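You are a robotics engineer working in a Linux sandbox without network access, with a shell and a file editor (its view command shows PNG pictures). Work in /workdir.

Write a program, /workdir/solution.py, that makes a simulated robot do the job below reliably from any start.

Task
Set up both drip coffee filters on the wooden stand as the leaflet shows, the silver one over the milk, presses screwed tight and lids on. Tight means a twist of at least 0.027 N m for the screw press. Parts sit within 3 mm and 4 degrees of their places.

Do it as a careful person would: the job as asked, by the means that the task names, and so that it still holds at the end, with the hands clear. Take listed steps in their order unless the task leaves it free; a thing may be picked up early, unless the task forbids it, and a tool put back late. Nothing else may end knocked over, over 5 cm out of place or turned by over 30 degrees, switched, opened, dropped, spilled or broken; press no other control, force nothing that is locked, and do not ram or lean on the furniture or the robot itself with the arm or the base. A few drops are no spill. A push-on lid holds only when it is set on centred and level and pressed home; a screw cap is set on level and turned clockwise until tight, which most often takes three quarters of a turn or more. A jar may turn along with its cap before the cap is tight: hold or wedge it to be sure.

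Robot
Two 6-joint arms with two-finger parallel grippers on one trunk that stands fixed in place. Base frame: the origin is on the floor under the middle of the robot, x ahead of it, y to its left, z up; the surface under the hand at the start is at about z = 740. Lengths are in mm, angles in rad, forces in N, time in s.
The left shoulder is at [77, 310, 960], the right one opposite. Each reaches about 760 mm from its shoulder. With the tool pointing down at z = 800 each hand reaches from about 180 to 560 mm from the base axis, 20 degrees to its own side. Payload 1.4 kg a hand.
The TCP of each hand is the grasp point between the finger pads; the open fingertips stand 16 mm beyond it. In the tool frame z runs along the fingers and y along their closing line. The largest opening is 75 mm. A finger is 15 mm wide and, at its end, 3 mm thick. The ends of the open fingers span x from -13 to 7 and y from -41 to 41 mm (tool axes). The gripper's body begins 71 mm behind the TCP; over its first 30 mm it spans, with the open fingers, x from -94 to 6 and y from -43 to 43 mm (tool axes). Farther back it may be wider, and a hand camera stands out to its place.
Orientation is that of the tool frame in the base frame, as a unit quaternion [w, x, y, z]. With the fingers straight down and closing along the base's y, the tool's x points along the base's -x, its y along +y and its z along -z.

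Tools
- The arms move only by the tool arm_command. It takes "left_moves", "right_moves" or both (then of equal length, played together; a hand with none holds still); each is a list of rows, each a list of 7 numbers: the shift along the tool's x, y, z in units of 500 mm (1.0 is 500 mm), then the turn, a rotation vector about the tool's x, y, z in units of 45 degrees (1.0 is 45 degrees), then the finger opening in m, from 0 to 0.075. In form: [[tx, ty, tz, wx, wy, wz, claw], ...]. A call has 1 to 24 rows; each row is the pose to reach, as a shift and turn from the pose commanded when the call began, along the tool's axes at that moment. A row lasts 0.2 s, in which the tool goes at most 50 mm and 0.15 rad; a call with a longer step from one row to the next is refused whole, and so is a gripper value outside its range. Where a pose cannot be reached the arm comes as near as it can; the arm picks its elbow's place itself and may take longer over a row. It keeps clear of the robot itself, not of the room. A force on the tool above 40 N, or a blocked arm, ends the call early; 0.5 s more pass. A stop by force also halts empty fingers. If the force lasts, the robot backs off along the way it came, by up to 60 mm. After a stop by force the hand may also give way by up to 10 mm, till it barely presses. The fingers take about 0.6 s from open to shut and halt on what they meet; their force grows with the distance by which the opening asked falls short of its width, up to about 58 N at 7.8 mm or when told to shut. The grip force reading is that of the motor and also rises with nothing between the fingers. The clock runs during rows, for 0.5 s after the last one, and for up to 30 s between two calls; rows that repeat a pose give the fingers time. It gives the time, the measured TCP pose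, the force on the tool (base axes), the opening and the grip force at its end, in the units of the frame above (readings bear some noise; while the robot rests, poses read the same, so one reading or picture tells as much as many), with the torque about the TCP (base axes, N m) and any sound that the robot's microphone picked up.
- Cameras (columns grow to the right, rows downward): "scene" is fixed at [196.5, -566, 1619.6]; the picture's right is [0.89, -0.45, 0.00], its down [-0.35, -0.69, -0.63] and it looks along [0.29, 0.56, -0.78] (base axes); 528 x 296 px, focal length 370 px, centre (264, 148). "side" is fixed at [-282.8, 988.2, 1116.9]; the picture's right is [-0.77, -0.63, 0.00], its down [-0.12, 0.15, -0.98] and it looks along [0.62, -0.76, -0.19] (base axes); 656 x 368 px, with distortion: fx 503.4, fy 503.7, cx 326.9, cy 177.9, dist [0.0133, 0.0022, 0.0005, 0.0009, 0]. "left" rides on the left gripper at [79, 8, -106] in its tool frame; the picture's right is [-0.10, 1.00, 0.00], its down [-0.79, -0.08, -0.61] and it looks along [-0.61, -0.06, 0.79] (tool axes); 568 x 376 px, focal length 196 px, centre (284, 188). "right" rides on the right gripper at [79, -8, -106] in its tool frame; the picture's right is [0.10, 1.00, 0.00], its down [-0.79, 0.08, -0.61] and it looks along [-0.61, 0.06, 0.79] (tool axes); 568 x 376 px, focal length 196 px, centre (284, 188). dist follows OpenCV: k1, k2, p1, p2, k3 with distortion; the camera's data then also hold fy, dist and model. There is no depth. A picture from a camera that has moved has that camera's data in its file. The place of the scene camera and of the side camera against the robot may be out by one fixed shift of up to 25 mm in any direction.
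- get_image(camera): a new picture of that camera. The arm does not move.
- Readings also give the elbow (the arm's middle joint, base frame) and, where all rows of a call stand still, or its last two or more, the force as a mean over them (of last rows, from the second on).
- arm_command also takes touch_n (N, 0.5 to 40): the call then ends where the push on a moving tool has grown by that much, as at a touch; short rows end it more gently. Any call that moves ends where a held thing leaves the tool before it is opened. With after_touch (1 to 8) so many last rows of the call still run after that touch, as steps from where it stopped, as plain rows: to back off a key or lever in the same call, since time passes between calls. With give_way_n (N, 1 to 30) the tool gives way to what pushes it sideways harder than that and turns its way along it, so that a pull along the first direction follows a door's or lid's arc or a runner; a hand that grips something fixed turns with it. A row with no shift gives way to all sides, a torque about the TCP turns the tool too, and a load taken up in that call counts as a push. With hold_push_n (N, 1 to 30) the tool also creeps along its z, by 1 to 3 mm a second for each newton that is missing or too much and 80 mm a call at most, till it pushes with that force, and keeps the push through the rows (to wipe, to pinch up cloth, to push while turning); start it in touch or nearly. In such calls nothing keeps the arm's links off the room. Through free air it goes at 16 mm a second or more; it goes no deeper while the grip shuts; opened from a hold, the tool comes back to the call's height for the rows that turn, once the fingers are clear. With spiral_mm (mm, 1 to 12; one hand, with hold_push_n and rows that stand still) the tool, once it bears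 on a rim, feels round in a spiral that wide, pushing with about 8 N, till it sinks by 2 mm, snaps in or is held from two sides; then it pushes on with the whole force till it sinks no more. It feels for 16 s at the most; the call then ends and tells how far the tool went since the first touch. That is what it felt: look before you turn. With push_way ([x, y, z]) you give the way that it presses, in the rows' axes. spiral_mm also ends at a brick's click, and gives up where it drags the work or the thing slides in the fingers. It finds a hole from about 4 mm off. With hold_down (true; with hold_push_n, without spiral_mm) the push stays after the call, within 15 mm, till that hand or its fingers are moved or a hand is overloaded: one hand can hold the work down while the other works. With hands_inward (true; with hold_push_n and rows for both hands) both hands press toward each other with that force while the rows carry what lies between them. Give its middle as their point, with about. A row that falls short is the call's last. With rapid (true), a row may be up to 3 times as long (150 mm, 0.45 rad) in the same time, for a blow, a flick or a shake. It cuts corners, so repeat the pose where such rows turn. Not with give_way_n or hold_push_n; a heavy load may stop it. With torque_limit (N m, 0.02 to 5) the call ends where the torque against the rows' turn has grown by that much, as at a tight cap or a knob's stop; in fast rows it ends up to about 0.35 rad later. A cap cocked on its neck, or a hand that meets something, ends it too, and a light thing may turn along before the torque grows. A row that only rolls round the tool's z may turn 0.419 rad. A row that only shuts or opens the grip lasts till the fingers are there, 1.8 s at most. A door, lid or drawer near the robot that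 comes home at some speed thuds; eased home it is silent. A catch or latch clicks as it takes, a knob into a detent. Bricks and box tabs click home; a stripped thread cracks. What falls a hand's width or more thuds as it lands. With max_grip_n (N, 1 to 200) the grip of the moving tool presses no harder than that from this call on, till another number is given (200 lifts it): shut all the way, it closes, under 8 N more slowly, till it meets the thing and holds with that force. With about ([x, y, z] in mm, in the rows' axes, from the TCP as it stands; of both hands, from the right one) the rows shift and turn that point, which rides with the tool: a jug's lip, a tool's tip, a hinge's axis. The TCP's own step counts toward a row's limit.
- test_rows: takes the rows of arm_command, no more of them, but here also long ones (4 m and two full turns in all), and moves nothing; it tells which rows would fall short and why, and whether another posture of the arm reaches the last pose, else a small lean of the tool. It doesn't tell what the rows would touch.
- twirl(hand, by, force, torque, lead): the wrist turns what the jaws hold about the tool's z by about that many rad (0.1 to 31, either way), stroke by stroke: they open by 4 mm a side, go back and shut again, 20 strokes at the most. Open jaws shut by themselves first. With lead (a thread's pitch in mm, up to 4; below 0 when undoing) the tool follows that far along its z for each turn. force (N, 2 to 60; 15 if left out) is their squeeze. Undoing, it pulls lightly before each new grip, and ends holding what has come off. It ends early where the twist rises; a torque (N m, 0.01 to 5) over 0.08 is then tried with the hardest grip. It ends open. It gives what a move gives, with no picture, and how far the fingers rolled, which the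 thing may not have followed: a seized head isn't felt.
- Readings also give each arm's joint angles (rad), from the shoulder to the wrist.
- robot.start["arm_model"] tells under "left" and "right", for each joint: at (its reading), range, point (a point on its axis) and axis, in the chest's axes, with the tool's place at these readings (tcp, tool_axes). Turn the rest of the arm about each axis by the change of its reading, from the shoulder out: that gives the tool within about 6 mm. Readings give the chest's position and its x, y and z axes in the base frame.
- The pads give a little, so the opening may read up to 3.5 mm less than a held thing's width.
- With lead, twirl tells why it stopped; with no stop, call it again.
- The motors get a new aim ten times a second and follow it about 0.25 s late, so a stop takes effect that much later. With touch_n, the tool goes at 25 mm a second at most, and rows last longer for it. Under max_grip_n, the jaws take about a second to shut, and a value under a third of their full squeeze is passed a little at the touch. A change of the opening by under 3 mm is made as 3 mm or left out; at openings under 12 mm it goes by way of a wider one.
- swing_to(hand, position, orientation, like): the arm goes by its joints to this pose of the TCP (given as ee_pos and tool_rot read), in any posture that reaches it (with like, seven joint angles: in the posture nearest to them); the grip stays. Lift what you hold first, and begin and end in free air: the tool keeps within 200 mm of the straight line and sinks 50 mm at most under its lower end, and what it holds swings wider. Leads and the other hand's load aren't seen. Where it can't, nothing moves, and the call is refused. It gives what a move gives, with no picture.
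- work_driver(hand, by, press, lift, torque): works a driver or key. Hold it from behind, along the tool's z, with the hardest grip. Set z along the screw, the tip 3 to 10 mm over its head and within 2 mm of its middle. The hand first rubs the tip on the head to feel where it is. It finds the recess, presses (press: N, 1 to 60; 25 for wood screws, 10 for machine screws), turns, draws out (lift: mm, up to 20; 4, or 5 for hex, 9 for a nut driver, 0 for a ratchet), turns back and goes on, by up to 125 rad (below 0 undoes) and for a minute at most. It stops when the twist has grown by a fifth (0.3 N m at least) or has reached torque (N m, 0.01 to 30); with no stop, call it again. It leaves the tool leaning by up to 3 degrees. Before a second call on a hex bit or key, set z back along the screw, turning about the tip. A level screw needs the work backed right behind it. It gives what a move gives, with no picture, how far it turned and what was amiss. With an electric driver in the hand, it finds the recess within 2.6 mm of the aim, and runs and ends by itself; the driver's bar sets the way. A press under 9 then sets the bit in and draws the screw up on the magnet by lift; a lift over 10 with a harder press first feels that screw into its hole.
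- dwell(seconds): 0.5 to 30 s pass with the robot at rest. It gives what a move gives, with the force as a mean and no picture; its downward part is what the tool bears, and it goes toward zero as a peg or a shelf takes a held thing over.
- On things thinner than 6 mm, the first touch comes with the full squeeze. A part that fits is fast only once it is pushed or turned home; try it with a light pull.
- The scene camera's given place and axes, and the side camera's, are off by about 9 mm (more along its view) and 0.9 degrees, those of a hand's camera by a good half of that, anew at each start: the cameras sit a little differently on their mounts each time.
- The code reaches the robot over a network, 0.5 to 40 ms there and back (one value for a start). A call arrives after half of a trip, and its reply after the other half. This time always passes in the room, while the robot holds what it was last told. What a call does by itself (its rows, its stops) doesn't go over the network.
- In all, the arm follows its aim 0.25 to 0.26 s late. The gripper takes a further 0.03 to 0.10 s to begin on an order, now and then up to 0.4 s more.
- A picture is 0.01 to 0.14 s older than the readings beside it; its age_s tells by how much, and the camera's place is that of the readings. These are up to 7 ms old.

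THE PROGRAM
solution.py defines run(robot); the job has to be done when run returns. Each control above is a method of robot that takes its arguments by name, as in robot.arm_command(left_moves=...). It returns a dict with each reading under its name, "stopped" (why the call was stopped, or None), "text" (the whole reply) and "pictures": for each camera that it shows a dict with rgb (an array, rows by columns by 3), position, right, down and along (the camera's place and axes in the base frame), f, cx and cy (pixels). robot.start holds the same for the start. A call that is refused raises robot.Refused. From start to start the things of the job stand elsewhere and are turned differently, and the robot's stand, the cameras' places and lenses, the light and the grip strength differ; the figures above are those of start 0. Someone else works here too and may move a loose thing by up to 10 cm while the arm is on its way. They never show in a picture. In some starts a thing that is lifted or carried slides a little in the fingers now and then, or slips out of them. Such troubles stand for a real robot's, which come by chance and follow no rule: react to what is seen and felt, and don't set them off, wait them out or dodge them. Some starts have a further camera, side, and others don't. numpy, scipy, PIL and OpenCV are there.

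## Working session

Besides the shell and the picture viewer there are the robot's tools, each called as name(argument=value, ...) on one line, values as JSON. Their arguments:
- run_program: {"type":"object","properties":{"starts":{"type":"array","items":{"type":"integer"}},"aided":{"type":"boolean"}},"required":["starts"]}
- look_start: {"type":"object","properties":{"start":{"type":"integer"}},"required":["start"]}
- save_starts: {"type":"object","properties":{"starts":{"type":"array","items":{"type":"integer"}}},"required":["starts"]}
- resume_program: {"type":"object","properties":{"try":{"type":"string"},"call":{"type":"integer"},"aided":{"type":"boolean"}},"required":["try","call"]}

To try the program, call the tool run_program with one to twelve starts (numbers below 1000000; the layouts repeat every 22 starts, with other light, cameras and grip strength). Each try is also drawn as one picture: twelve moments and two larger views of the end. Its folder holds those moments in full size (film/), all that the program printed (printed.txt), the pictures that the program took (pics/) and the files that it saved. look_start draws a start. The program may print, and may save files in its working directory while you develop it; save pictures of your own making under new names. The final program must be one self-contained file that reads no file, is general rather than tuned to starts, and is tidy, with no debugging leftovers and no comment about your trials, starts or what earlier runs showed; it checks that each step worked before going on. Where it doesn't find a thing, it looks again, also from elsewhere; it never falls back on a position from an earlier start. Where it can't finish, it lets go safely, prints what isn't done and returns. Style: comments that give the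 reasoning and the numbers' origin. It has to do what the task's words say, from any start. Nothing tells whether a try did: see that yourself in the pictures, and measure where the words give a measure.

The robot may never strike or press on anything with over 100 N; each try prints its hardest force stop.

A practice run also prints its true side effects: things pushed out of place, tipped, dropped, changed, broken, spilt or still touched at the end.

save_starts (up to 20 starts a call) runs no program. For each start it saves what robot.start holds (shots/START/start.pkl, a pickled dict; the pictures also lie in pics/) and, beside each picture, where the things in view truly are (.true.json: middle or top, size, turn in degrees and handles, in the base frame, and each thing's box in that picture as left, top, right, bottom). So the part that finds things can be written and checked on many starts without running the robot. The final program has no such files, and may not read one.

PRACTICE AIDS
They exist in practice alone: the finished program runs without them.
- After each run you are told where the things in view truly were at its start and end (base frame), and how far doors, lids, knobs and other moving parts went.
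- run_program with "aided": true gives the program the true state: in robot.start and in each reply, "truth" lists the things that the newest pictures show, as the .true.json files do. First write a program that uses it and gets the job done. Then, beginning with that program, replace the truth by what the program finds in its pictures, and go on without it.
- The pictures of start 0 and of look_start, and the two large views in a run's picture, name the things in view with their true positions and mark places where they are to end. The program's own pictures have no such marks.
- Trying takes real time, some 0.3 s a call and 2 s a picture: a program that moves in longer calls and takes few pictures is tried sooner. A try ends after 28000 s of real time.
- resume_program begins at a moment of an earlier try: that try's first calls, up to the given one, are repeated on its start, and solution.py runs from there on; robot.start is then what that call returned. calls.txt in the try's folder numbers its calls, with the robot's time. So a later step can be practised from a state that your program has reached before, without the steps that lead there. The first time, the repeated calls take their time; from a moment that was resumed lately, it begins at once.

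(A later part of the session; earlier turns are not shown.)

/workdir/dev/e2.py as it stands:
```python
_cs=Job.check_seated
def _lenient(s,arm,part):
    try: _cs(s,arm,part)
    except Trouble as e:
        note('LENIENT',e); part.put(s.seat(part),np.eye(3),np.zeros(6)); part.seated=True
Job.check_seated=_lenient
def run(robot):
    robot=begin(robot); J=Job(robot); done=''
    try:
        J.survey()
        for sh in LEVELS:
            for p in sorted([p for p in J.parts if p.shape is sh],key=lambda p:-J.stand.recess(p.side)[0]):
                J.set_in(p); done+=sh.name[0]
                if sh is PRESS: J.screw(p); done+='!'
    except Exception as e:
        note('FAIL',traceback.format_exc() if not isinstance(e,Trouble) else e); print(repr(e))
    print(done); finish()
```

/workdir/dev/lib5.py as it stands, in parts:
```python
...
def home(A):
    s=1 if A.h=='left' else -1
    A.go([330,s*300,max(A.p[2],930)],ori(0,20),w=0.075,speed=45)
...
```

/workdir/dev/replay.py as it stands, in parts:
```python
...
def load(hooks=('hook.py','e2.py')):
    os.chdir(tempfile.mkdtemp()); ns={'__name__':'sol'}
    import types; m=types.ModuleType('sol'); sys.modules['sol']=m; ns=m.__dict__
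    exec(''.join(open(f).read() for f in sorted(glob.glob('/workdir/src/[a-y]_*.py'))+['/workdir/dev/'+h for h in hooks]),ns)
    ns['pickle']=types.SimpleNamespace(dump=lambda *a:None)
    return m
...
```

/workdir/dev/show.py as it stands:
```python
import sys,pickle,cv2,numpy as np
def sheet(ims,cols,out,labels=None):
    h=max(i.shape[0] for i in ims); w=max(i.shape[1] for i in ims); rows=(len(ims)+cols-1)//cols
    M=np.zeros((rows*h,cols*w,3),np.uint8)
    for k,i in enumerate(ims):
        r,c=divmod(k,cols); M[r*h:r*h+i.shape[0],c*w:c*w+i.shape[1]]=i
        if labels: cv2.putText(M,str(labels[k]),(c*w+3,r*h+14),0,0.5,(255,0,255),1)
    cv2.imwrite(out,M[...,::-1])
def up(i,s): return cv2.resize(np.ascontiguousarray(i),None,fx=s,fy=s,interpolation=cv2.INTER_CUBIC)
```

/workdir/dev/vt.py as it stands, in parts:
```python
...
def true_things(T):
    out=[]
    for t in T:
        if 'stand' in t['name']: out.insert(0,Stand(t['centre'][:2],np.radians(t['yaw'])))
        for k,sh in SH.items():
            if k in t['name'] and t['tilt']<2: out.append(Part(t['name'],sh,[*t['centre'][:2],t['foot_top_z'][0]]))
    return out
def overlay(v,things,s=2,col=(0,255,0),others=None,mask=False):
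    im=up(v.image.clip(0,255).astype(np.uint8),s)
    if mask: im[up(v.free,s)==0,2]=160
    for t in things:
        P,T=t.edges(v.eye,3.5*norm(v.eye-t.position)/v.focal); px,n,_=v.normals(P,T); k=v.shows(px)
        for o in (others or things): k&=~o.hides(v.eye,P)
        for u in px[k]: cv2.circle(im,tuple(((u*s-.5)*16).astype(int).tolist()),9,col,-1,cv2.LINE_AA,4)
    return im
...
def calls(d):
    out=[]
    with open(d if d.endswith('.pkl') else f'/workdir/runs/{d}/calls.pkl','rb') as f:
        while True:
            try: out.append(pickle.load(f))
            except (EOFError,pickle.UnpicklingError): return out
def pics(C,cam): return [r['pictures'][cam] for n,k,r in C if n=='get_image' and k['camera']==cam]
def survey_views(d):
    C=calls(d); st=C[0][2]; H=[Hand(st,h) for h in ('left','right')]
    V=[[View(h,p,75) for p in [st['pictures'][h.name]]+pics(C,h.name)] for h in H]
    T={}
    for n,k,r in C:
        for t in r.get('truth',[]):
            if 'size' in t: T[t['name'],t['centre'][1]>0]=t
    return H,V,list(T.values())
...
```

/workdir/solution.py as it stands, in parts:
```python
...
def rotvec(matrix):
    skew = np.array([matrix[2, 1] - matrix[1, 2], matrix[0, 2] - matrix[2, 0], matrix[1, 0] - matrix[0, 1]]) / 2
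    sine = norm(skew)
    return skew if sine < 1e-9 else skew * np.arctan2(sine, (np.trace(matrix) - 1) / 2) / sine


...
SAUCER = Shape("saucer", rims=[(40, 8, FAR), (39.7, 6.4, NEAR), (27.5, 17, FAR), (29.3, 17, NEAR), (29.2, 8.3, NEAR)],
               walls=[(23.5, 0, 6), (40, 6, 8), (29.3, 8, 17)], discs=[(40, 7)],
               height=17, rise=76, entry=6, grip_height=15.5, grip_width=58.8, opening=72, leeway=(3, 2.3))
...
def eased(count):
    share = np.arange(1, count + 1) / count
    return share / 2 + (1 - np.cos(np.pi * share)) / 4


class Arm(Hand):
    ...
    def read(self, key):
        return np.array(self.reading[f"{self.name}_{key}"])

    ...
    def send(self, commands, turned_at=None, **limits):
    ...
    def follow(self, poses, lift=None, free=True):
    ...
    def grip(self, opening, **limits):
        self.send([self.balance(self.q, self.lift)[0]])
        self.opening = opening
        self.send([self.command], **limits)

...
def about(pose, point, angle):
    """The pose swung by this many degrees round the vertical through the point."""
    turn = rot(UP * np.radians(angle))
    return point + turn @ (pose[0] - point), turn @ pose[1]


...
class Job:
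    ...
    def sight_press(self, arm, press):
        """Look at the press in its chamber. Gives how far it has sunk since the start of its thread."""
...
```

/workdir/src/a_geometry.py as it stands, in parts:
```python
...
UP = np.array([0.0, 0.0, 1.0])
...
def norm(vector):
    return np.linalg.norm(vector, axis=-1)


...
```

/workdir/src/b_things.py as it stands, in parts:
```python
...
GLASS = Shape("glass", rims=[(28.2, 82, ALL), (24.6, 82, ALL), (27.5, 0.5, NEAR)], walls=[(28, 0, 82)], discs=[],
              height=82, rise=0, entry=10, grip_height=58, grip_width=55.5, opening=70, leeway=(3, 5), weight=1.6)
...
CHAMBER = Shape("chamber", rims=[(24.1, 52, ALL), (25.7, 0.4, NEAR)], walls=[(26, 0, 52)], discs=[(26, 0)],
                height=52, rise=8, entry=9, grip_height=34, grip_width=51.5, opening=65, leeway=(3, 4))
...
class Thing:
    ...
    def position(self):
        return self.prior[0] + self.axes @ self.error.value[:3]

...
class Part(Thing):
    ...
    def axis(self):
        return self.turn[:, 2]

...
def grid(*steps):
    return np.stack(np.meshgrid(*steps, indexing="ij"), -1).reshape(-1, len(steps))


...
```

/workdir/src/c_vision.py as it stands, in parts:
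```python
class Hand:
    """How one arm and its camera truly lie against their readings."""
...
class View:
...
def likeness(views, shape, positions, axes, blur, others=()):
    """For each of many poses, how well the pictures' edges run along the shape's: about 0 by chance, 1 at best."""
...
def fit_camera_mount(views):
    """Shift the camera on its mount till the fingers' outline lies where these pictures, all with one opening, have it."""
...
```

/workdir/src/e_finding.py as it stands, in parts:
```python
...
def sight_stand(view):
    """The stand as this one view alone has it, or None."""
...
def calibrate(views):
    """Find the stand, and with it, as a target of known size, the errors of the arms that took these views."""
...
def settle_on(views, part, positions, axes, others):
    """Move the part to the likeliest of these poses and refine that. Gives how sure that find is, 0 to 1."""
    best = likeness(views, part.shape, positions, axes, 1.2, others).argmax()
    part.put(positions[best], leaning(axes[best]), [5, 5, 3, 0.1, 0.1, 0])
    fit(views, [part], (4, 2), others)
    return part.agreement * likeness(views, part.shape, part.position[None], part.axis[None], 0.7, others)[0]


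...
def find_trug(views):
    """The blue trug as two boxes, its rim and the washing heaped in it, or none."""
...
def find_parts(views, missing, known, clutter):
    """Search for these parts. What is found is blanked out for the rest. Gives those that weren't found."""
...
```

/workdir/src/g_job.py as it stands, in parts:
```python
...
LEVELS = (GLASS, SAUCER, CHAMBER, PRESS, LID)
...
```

View /workdir/pics/a.png

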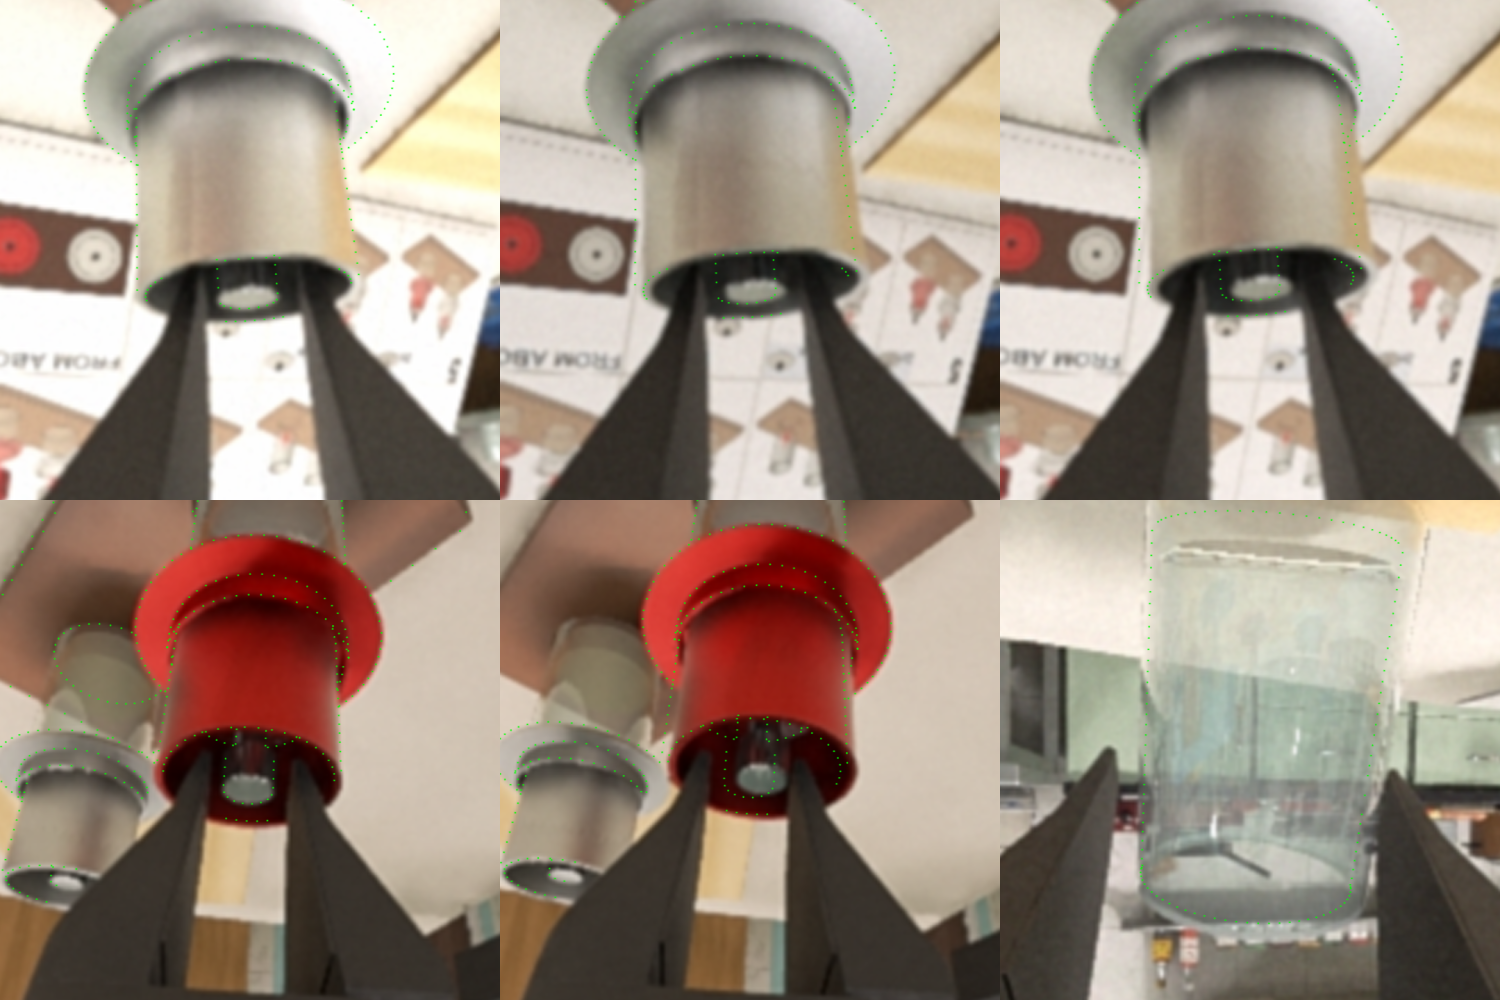

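```bash
cd /workdir/dev && grep surveyed ../runs/020_start3/log.txt | cut -c1-100; cat > t13.py <<'EOF'
from replay import *
from vt import *
C=calls('020_start3'); ims=[up(C[i][2]['pictures']['right']['rgb'][20:220,184:384],2.5) for i in (73,75,77)]
H,V,T=survey_views('020_start2')
for v in V: fit_camera_mount(v)
views=V[0]+V[1]; stand=calibrate(views)
print(stand.position,stand.agreement,[np.degrees(h.error.value[3:6]) for h in H],[h.error.value[6:9] for h in H],[h.error.value[15:]*1e3 for h in H],[h.mount_shift for h in H])
print([(v.hand.name[0],sight_stand(v) is not None) for v in views])
TT=true_things(T)
for i in (1,4,6): ims.append(cv2.resize(overlay(V[0][i],TT,2)[:600,200:900],(500,428)))
sheet(ims,3,'/workdir/pics/a.png')
EOF
python t13.py
```

```text
42 58s surveyed [4.6 1.1 0.2] t0/0 [ 0.7 -2.   1.2] t15/17 [-1.6 -1.5  0.7] t0/0 [2.4 2.4 0.8] t0/0 
[544.9 -20.8 740. ] 0.8323332851660384 [array([-0.6,  0.1, -0.4]), array([2.8, 0.9, 1.1])] [array([-6.7,  2.4,  1.5]), array([ 7.4, -2.4, -3.3])] [array([ 3.2, -7. ]), array([ 0.2, -3.3])] [array([-1.5, -2.2,  9.2]), array([-2., -2., -8.])]
[('l', True), ('l', True), ('l', False), ('l', True), ('l', False), ('l', True), ('l', False), ('l', True), ('l', True), ('l', True), ('l', True), ('r', True), ('r', True), ('r', True), ('r', True), ('r', False), ('r', True), ('r', True), ('r', True), ('r', True), ('r', True), ('r', True)]
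```

View /workdir/pics/a.png

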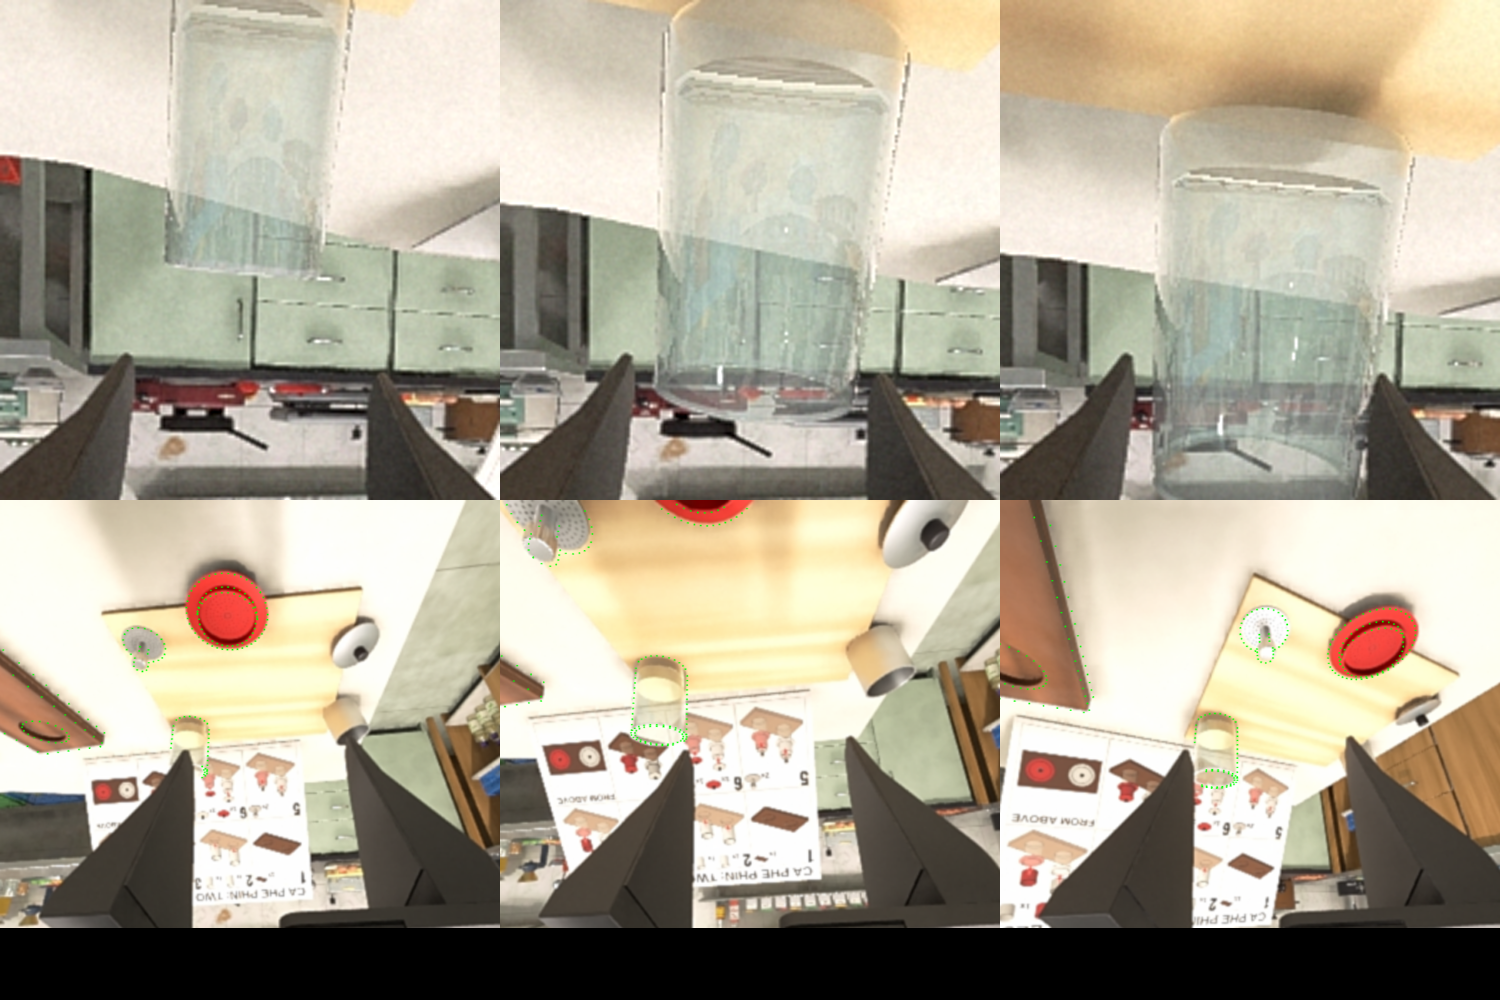

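```bash
cd /workdir/dev && cat > t18.py <<'EOF'
from vt import *
import vt
def prep(d):
    C=calls(d)[:43]; st=C[0][2]; H=[Hand(st,h) for h in ('left','right')]
    V=[[View(h,p,75) for p in [st['pictures'][h.name]]+pics(C,h.name)] for h in H]; T={}
    for n,k,r in C:
        for t in r.get('truth',[]):
            if 'size' in t: T[t['name'],t['centre'][1]>0]=t
    for v in V: fit_camera_mount(v)
    stand=calibrate(V[0]+V[1]); return H,V,list(T.values()),stand
if __name__=='__main__':
    H,V,T,stand=prep(sys.argv[1]); views=V[0]+V[1]; cl=find_trug(views); print([(b.position,b.half) for b in cl])
    old=vt.candidates
    def cand(vs,sh,k,c):
        for s,p,sil in old(vs,sh,k,c):
            m=p.position+p.axis*sh.height/2; t=min(T,key=lambda t:norm(m-t['centre']))
            if sh in(GLASS,CHAMBER): print(sh.name,'%.2f a%.2f'%(s,p.agreement),m,'lean %d'%p.lean,'sil %.2f'%sil,t['name'] if norm(m-t['centre'])<25 else '')
            yield s,p,sil
    vt.candidates=cand
    parts=[Part('p%d'%i,sh) for sh in LEVELS for i in range(2)]; find_parts(views,parts,[stand],cl)
    for t in T:
        if 'milk' in t['name'] or 'red filter chamber' in t['name']:
            sh=GLASS if 'milk' in t['name'] else CHAMBER; vs=V[t['centre'][1]<0]; p=Part('',sh); near=grid(*[np.arange(-14,15,2)]*2,[0])+[*t['centre'][:2],748]
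            s=settle_on(vs,p,near,np.tile(UP,(len(near),1)),[stand]); print(t['name'],'%.2f a%.2f'%(s,p.agreement),p.position,p.lean,[round(likeness([v],sh,p.position[None],p.axis[None],1.3,[stand])[0],2) for v in vs],likeness(vs,sh,p.position[None],p.axis[None],1.3,[stand]))
EOF
python t18.py 020_start2
```

```text
[(array([ 573.9, -546.6,  740. ]), array([156.7, 135.9])), (array([ 573.9, -546.6,  740. ]), array([131.7, 110.9]))]
chamber 0.34 a0.56 [643.3 199.1 770.3] lean 16 sil 0.54 glass of condensed milk
chamber 0.57 a0.80 [641.2 442.5 772.3] lean 13 sil 0.57 silver filter chamber
chamber 0.18 a0.44 [645.5 254.5 768.6] lean 17 sil 0.75 
chamber 0.29 a0.51 [ 622.1 -216.3  773.8] lean 15 sil 0.59 empty coffee tumbler
chamber 0.09 a0.24 [ 639.6 -267.6  773.1] lean 2 sil 0.56 
chamber 0.08 a0.23 [ 640.1 -360.9  771.3] lean 2 sil 0.50 
glass 0.12 a0.39 [650.2 255.7 786.7] lean 0 sil -0.28 
glass 0.38 a0.60 [ 625.8 -213.5  788.3] lean 1 sil -0.14 empty coffee tumbler
glass 0.10 a0.24 [ 643.  -359.4  786.1] lean 17 sil -0.30 
glass 0.08 a0.22 [ 643.9 -268.   785.8] lean 11 sil -0.20 
glass of condensed milk 0.43 a0.68 [645.5 199.5 747.9] 0.4159768966811973 [np.float64(0.0), np.float64(0.52), np.float64(0.54), np.float64(0.54), np.float64(0.59), np.float64(0.0), np.float64(0.62), np.float64(0.61), np.float64(0.66), np.float64(0.56), np.float64(0.69)] [0.6]
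red filter chamber 0.68 a0.84 [ 632.8 -413.1  750.2] 1.206690679926727 [np.float64(0.0), np.float64(0.81), np.float64(0.67), np.float64(0.7), np.float64(0.78), np.float64(0.82), np.float64(0.72), np.float64(0.81), np.float64(0.08), np.float64(0.78), np.float64(0.06)] [0.8]
```

```bash
cd /workdir/dev && cp ../solution.py sol020.py && cat > e3.py <<'EOF'
# resume experiment: replay N recorded calls, then run experiment
class Jump(BaseException): pass
def _calls(d):
    out=[]
    with open(f'/workdir/runs/{d}/calls.pkl','rb') as f:
        while True:
            try: out.append(pickle.load(f))
            except EOFError: return out
class Replayer:
    def __init__(s,real,d,n): s.real=real; s.C=_calls(d)[:n+1]; s.start=s.C[0][2]; s.i=0; s.Refused=real.Refused; s.live=False
    def __getattr__(s,name):
        def call(**kw):
            if s.live: return getattr(s.real,name)(**kw)
            if s.i+1>=len(s.C): s.live=True; s.C=None; raise Jump()
            s.i+=1; assert s.C[s.i][0]==name; return s.C[s.i][2]
        return call
_run=run
def run(robot):
    try: _run(Replayer(robot,'020_start13',399))
    except Jump: pass
    J=G['job']; arm=J.arms[0]; press=J.parts[6]; home=arm.pose
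    def tz():
        T=arm.read('wrist_torque'); F=arm.read('contact_force'); r=(arm.pose[0]-press.position)/1000
        return [T[2]+r[0]*F[1]-r[1]*F[0],*F]
    for push in (0,6,10,16,22,28):
        if push: arm.grip(0,max_grip_n=45)
        pose=arm.pose; arm.follow([pose]*4,lift=-push,free=False); R=[]
        for k in range(8):
            arm.follow([about(pose,press.position,-12*(k+s)) for s in (.3,.7,1)],free=False)
            for _ in range(3): R.append(tz()); arm.send([arm.command])
        R=np.array(R); w=arm.read('grip_width'); d=arm.pose[0]-about(pose,press.position,-96)[0]
        arm.follow([arm.pose]*3,lift=0.,free=False); arm.grip(23)
        arm.follow([about(home,press.position,-96*(1-s)) for s in eased(16)]); J.sight_press(arm,press)
        print(push,'Tz %.3f sd %.3f'%(R[:,0].mean(),R[:,0].std()),(R[:,0].reshape(8,3).mean(1)*1000).round(),'F',R[:,1:].mean(0),'w',w,'d',d,[(t['name'][:17],t['yaw'],t['tilt']) for t in G['r'].seen if t['centre'][2]>785 and abs(t['centre'][1]-86)<9])
EOF
cd .. && cat dev/sol020.py dev/e3.py > solution.py; sed -n 400,402p runs/020_start13/calls.txt | cut -c1-100
```

```text
400 621.1 s arm_command
401 622.4 s arm_command
402 623.8 s arm_command
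```

resume_program(try="020_start13", call=399, aided=true)

```text
start 13: the program crashed; ended at 808 s after 174 calls; force stops 0; side effects: ph press0 is still touched; picture: runs/021_start13/film.png
truly, at the start (base frame, mm): wooden coffee stand middle [531.0, 34.0, 750.0], turned 59.0 degrees; glass of condensed milk middle [641.0, 297.0, 789.0], turned -82.0 degrees; silver filter saucer middle [480.0, -178.0, 756.0], turned -117.0 degrees; silver filter chamber middle [489.0, 378.0, 774.0], turned -60.0 degrees; silver filter lid middle [510.0, 482.0, 760.0], turned 130.0 degrees; empty coffee tumbler middle [650.0, -162.0, 789.0], turned 159.0 degrees; red filter saucer middle [486.0, 252.0, 756.0], turned 45.0 degrees; red filter chamber middle [664.0, -329.0, 774.0], turned 146.0 degrees; red filter lid middle [482.0, -334.0, 760.0], turned 10.0 degrees; screw press middle [601.0, 367.0, 764.0], turned -99.0 degrees; screw press middle [577.0, -302.0, 764.0], turned -44.0 degrees; coffee glass board middle [556.0, 360.0, 744.0], turned -82.0 degrees; blue washing trug middle [585.0, -517.0, 782.0], turned 180.0 degrees; yellow t-shirt middle [594.0, -520.0, 777.0], its own corners (two of the hem, then the upper outer ends) [[590.0, -441.0, 746.0], [598.0, -513.0, 746.0], [496.0, -569.0, 746.0], [671.0, -466.0, 746.0]], the middle of its top edge [571.0, -604.0, 750.0], 21% lying open; drip filter board middle [572.0, -262.0, 744.0], turned -90.0 degrees
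truly, at the end (base frame, mm): wooden coffee stand middle [531.0, 34.0, 750.0], turned 59.0 degrees; glass of condensed milk middle [562.0, 85.0, 792.0], turned -112.0 degrees; silver filter saucer middle [563.0, 86.0, 835.0], turned -141.0 degrees; silver filter chamber middle [564.0, 86.0, 862.0], turned 156.0 degrees; silver filter lid middle [510.0, 482.0, 760.0], turned 130.0 degrees; empty coffee tumbler middle [500.0, -18.0, 792.0], turned 179.0 degrees; red filter saucer middle [500.0, -17.0, 835.0], turned 12.0 degrees; red filter chamber middle [502.0, -17.0, 861.0], turned -170.0 degrees; red filter lid middle [482.0, -334.0, 760.0], turned 10.0 degrees; screw press middle [564.0, 86.0, 868.0], turned 121.0 degrees; screw press middle [577.0, -302.0, 764.0], turned -44.0 degrees; drip coffee leaflet middle [825.0, 220.0, 873.0], turned -90.0 degrees; coffee glass board middle [556.0, 360.0, 744.0], turned -82.0 degrees; blue washing trug middle [585.0, -517.0, 782.0], turned 180.0 degrees; yellow t-shirt middle [594.0, -520.0, 777.0], its own corners (two of the hem, then the upper outer ends) [[590.0, -441.0, 746.0], [598.0, -513.0, 746.0], [496.0, -569.0, 746.0], [671.0, -466.0, 746.0]], the middle of its top edge [571.0, -604.0, 750.0], 21% lying open; drip filter board middle [572.0, -262.0, 744.0], turned -90.0 degrees
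0 Tz 0.014 sd 0.021 [25.  8. 10.  9.  0. 15. 14. 29.] F [ 0.3 -0.3 -0.2] w 23.4 d [-0.9 -1.7 -0.7] [('glass of condense', -107.0, 0), ('silver filter sau', 151.0, 0), ('silver filter cha', 120.0, 0), ('screw press', 85.0, 0)]
6 Tz 0.028 sd 0.019 [36. 23. 36. 29. 48. 10. 19. 27.] F [-0.3 -0.1  5.2] w 13.3 d [ 0.7  1.6 -2.1] [('glass of condense', -108.0, 0), ('silver filter sau', 62.0, 0), ('silver filter cha', 22.0, 0), ('screw press', -13.0, 0)]
10 Tz 0.037 sd 0.024 [35. 35. 54. 54. 26. 27. 20. 47.] F [-0.  -0.4  8.6] w 12.9 d [ 1.5  1.3 -2.3] [('glass of condense', -109.0, 0), ('silver filter sau', -30.0, 0), ('silver filter cha', -73.0, 0), ('screw press', -108.0, 0)]
16 Tz 0.040 sd 0.027 [17. 29. 58. 63. 44. 38. 18. 51.] F [-0.  -0.4 14. ] w 13.3 d [-0.8  2.5 -6.2] [('glass of condense', -111.0, 0), ('silver filter sau', -106.0, 0), ('silver filter cha', -162.0, 0), ('screw press', 163.0, 0)]
Traceback (most recent call last):
  File "solution.py", line 1420, in run
    arm.follow([about(pose,press.position,-12*(k+s)) for s in (.3,.7,1)],free=False)
    ~~~~~~~~~~^^^^^^^^^^^^^^^^^^^^^^^^^^^^^^^^^^^^^^^^^^^^^^^^^^^^^^^^^^^^^^^^^^^^^^
  File "solution.py", line 686, in follow
    self.send(commands[1:] + commands[-1:], last - way * run)
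    ~~~~~~~~~^^^^^^^^^^^^^^^^^^^^^^^^^^^^^^^^^^^^^^^^^^^^^^^^
  File "solution.py", line 664, in send
    raise Trouble(f"the {self.name} arm was stopped: {self.reading['stopped']}")
<run_path>.Trouble: the left arm was stopped: stopped in row 4 (left hand): the arm was blocked; the commanded pose is now the measured one
```

```bash
cd /workdir/dev && python - <<'EOF'
s=open('e3.py').read(); i=s.index("    for push in (0,6")
s=s[:i]+'''    old=Arm.send
    for push in (0,10,16):
        o=[]
        for limit in (.02,.03,.04,.05,.065,.08):
            if push: arm.grip(0,max_grip_n=30)
            pose=arm.pose; arm.follow([pose]*4,lift=-push,free=False)
            Arm.send=lambda s,c,t=None,**k: old(s,c,t,torque_limit=limit,**k)
            try: arm.follow([about(pose,press.position,-45*s) for s in eased(20)],free=False); o.append('%.3f:no'%limit)
            except Trouble as e: o.append('%.3f:%s'%(limit,str(e).split('row ')[1][:2])); arm.lift=0.; last=str(e)
            Arm.send=old
            arm.follow([arm.pose]*3,lift=0.,free=False); arm.grip(23)
            a=np.degrees(rotvec(arm.pose[1]@home[1].T)[2])
            arm.follow([about(home,press.position,a*(1-s)) for s in eased(8)])
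        print(push,*o); J.sight_press(arm,press)
    print(last)
'''
open('e3.py','w').write(s)
EOF
cd .. && cat dev/sol020.py dev/e3.py > solution.py
```

```text
(no output)
```

resume_program(try="020_start13", call=399, aided=true)

```text
start 13: the program ran to its end; ended at 866 s after 135 calls; force stops 0; side effects: none; picture: runs/022_start13/film.png
truly, at the start (base frame, mm): wooden coffee stand middle [531.0, 34.0, 750.0], turned 59.0 degrees; glass of condensed milk middle [641.0, 297.0, 789.0], turned -82.0 degrees; silver filter saucer middle [480.0, -178.0, 756.0], turned -117.0 degrees; silver filter chamber middle [489.0, 378.0, 774.0], turned -60.0 degrees; silver filter lid middle [510.0, 482.0, 760.0], turned 130.0 degrees; empty coffee tumbler middle [650.0, -162.0, 789.0], turned 159.0 degrees; red filter saucer middle [486.0, 252.0, 756.0], turned 45.0 degrees; red filter chamber middle [664.0, -329.0, 774.0], turned 146.0 degrees; red filter lid middle [482.0, -334.0, 760.0], turned 10.0 degrees; screw press middle [601.0, 367.0, 764.0], turned -99.0 degrees; screw press middle [577.0, -302.0, 764.0], turned -44.0 degrees; coffee glass board middle [556.0, 360.0, 744.0], turned -82.0 degrees; blue washing trug middle [585.0, -517.0, 782.0], turned 180.0 degrees; yellow t-shirt middle [594.0, -520.0, 777.0], its own corners (two of the hem, then the upper outer ends) [[590.0, -441.0, 746.0], [598.0, -513.0, 746.0], [496.0, -569.0, 746.0], [671.0, -466.0, 746.0]], the middle of its top edge [571.0, -604.0, 750.0], 21% lying open; drip filter board middle [572.0, -262.0, 744.0], turned -90.0 degrees
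truly, at the end (base frame, mm): wooden coffee stand middle [531.0, 34.0, 750.0], turned 59.0 degrees; glass of condensed milk middle [562.0, 85.0, 792.0], turned -113.0 degrees; silver filter saucer middle [561.0, 85.0, 835.0], turned 51.0 degrees; silver filter chamber middle [561.0, 86.0, 861.0], turned 13.0 degrees; silver filter lid middle [510.0, 482.0, 760.0], turned 130.0 degrees; empty coffee tumbler middle [500.0, -18.0, 792.0], turned 179.0 degrees; red filter saucer middle [500.0, -17.0, 835.0], turned 12.0 degrees; red filter chamber middle [502.0, -17.0, 861.0], turned -170.0 degrees; red filter lid middle [482.0, -334.0, 760.0], turned 10.0 degrees; screw press middle [561.0, 86.0, 868.0], turned -22.0 degrees; screw press middle [577.0, -302.0, 764.0], turned -44.0 degrees; drip coffee leaflet middle [825.0, 220.0, 873.0], turned -90.0 degrees; coffee glass board middle [556.0, 360.0, 744.0], turned -82.0 degrees; drip filter board middle [572.0, -262.0, 744.0], turned -90.0 degrees; blue washing trug middle [585.0, -517.0, 782.0], turned 180.0 degrees; yellow t-shirt middle [594.0, -520.0, 777.0], its own corners (two of the hem, then the upper outer ends) [[590.0, -441.0, 746.0], [598.0, -513.0, 746.0], [496.0, -569.0, 746.0], [671.0, -466.0, 746.0]], the middle of its top edge [571.0, -604.0, 750.0], 21% lying open
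0 0.020:no 0.030:no 0.040:no 0.050:no 0.065:no 0.080:no
10 0.020:2  0.030:3  0.040:3  0.050:3  0.065:6  0.080:no
16 0.020:3  0.030:8  0.040:9  0.050:8  0.065:10 0.080:no
the left arm was stopped: stopped in row 10 (left hand): the torque grew by the amount asked; the commanded pose is now the measured one
```

```bash
cd /workdir/dev
sed -i "s/'020_start13',399/'020_start13',501/; s/arm=J.arms\[0\]; press=J.parts\[6\]/arm=J.arms[1]; press=J.parts[7]/; s/for push in (0,10,16)/for push in (10,14,10)/; s/for limit in (.02,.03,.04,.05,.065,.08)/for limit in (.02,.025,.03,.04,.05)/; s/-45\*s) for s in eased(20)/-100*s) for s in eased(18)/; s/for s in eased(8)/for s in eased(16)/; s/; J.sight_press(arm,press)$//; s/    print(last)//" e3.py && cd .. && cat dev/sol020.py dev/e3.py > solution.py
```

```text
(no output)
```

resume_program(try="020_start13", call=501, aided=true)

```text
start 13: the program ran to its end; ended at 1053 s after 120 calls; force stops 0; side effects: none; picture: runs/023_start13/film.png
truly, at the start (base frame, mm): wooden coffee stand middle [531.0, 34.0, 750.0], turned 59.0 degrees; glass of condensed milk middle [641.0, 297.0, 789.0], turned -82.0 degrees; silver filter saucer middle [480.0, -178.0, 756.0], turned -117.0 degrees; silver filter chamber middle [489.0, 378.0, 774.0], turned -60.0 degrees; silver filter lid middle [510.0, 482.0, 760.0], turned 130.0 degrees; empty coffee tumbler middle [650.0, -162.0, 789.0], turned 159.0 degrees; red filter saucer middle [486.0, 252.0, 756.0], turned 45.0 degrees; red filter chamber middle [664.0, -329.0, 774.0], turned 146.0 degrees; red filter lid middle [482.0, -334.0, 760.0], turned 10.0 degrees; screw press middle [601.0, 367.0, 764.0], turned -99.0 degrees; screw press middle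 [577.0, -302.0, 764.0], turned -44.0 degrees; coffee glass board middle [556.0, 360.0, 744.0], turned -82.0 degrees; blue washing trug middle [585.0, -517.0, 782.0], turned 180.0 degrees; yellow t-shirt middle [594.0, -520.0, 777.0], its own corners (two of the hem, then the upper outer ends) [[590.0, -441.0, 746.0], [598.0, -513.0, 746.0], [496.0, -569.0, 746.0], [671.0, -466.0, 746.0]], the middle of its top edge [571.0, -604.0, 750.0], 21% lying open; drip filter board middle [572.0, -262.0, 744.0], turned -90.0 degrees
truly, at the end (base frame, mm): wooden coffee stand middle [531.0, 34.0, 750.0], turned 59.0 degrees; glass of condensed milk middle [562.0, 85.0, 792.0], turned -112.0 degrees; silver filter saucer middle [562.0, 87.0, 835.0], turned -120.0 degrees; silver filter chamber middle [561.0, 87.0, 861.0], turned -179.0 degrees; silver filter lid middle [510.0, 482.0, 760.0], turned 130.0 degrees; empty coffee tumbler middle [499.0, -18.0, 792.0], turned 178.0 degrees; red filter saucer middle [499.0, -19.0, 835.0], turned 21.0 degrees; red filter chamber middle [498.0, -20.0, 861.0], turned -175.0 degrees; red filter lid middle [482.0, -334.0, 760.0], turned 10.0 degrees; screw press middle [561.0, 87.0, 868.0], turned 146.0 degrees; screw press middle [498.0, -20.0, 870.0], turned -74.0 degrees; drip filter board middle [572.0, -262.0, 744.0], turned -90.0 degrees; coffee glass board middle [556.0, 360.0, 744.0], turned -82.0 degrees; drip coffee leaflet middle [825.0, 220.0, 873.0], turned -90.0 degrees
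10 0.020:no 0.025:no 0.030:no 0.040:no 0.050:no
14 0.020:no 0.025:no 0.030:no 0.040:no 0.050:no
10 0.020:no 0.025:no 0.030:no 0.040:no 0.050:no
```

```bash
cd /workdir && wc -l src/*.py dev/*.py && ls runs | tail -20
```

```text
    92 src/a_geometry.py
   242 src/b_things.py
   253 src/c_vision.py
   125 src/d_arm.py
   143 src/e_finding.py
   123 src/f_planning.py
   332 src/g_job.py
    34 dev/base0.py
    62 dev/base1.py
    91 dev/base2.py
    76 dev/calib.py
     9 dev/e1.py
    17 dev/e2.py
    39 dev/e3.py
     5 dev/ed.py
    23 dev/exp1.py
    22 dev/exp2.py
    22 dev/exp3.py
    25 dev/exp4.py
    60 dev/exp5.py
    16 dev/exp6.py
    26 dev/exp7.py
    26 dev/fing.py
    24 dev/fing2.py
    29 dev/fitarm.py
    27 dev/fitarm2.py
    64 dev/hook.py
    20 dev/id1.py
    11 dev/id2.py
    35 dev/kin.py
    48 dev/lib5.py
    13 dev/mont.py
    35 dev/ov.py
    43 dev/replay.py
     9 dev/show.py
  1391 dev/sol020.py
     9 dev/sv.py
    19 dev/t1.py
    17 dev/t10.py
     9 dev/t11.py
    33 dev/t12.py
    10 dev/t12b.py
    11 dev/t13.py
    21 dev/t14.py
    45 dev/t15.py
    13 dev/t16.py
    14 dev/t17.py
    24 dev/t18.py
    15 dev/t2.py
    14 dev/t3.py
    26 dev/t4.py
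     3 dev/t5.py
     7 dev/t6.py
     7 dev/t7.py
    15 dev/t8.py
    14 dev/t9.py
     7 dev/truth.py
    67 dev/vt.py
  4012 total
016_start4
016_start5
016_start6
016_start7
016_start8
016_start9
017_start0
018_start12
018_start13
018_start14
019_start1
019_start12
019_start13
019_start14
020_start13
020_start2
020_start3
021_start13
022_start13
023_start13
```

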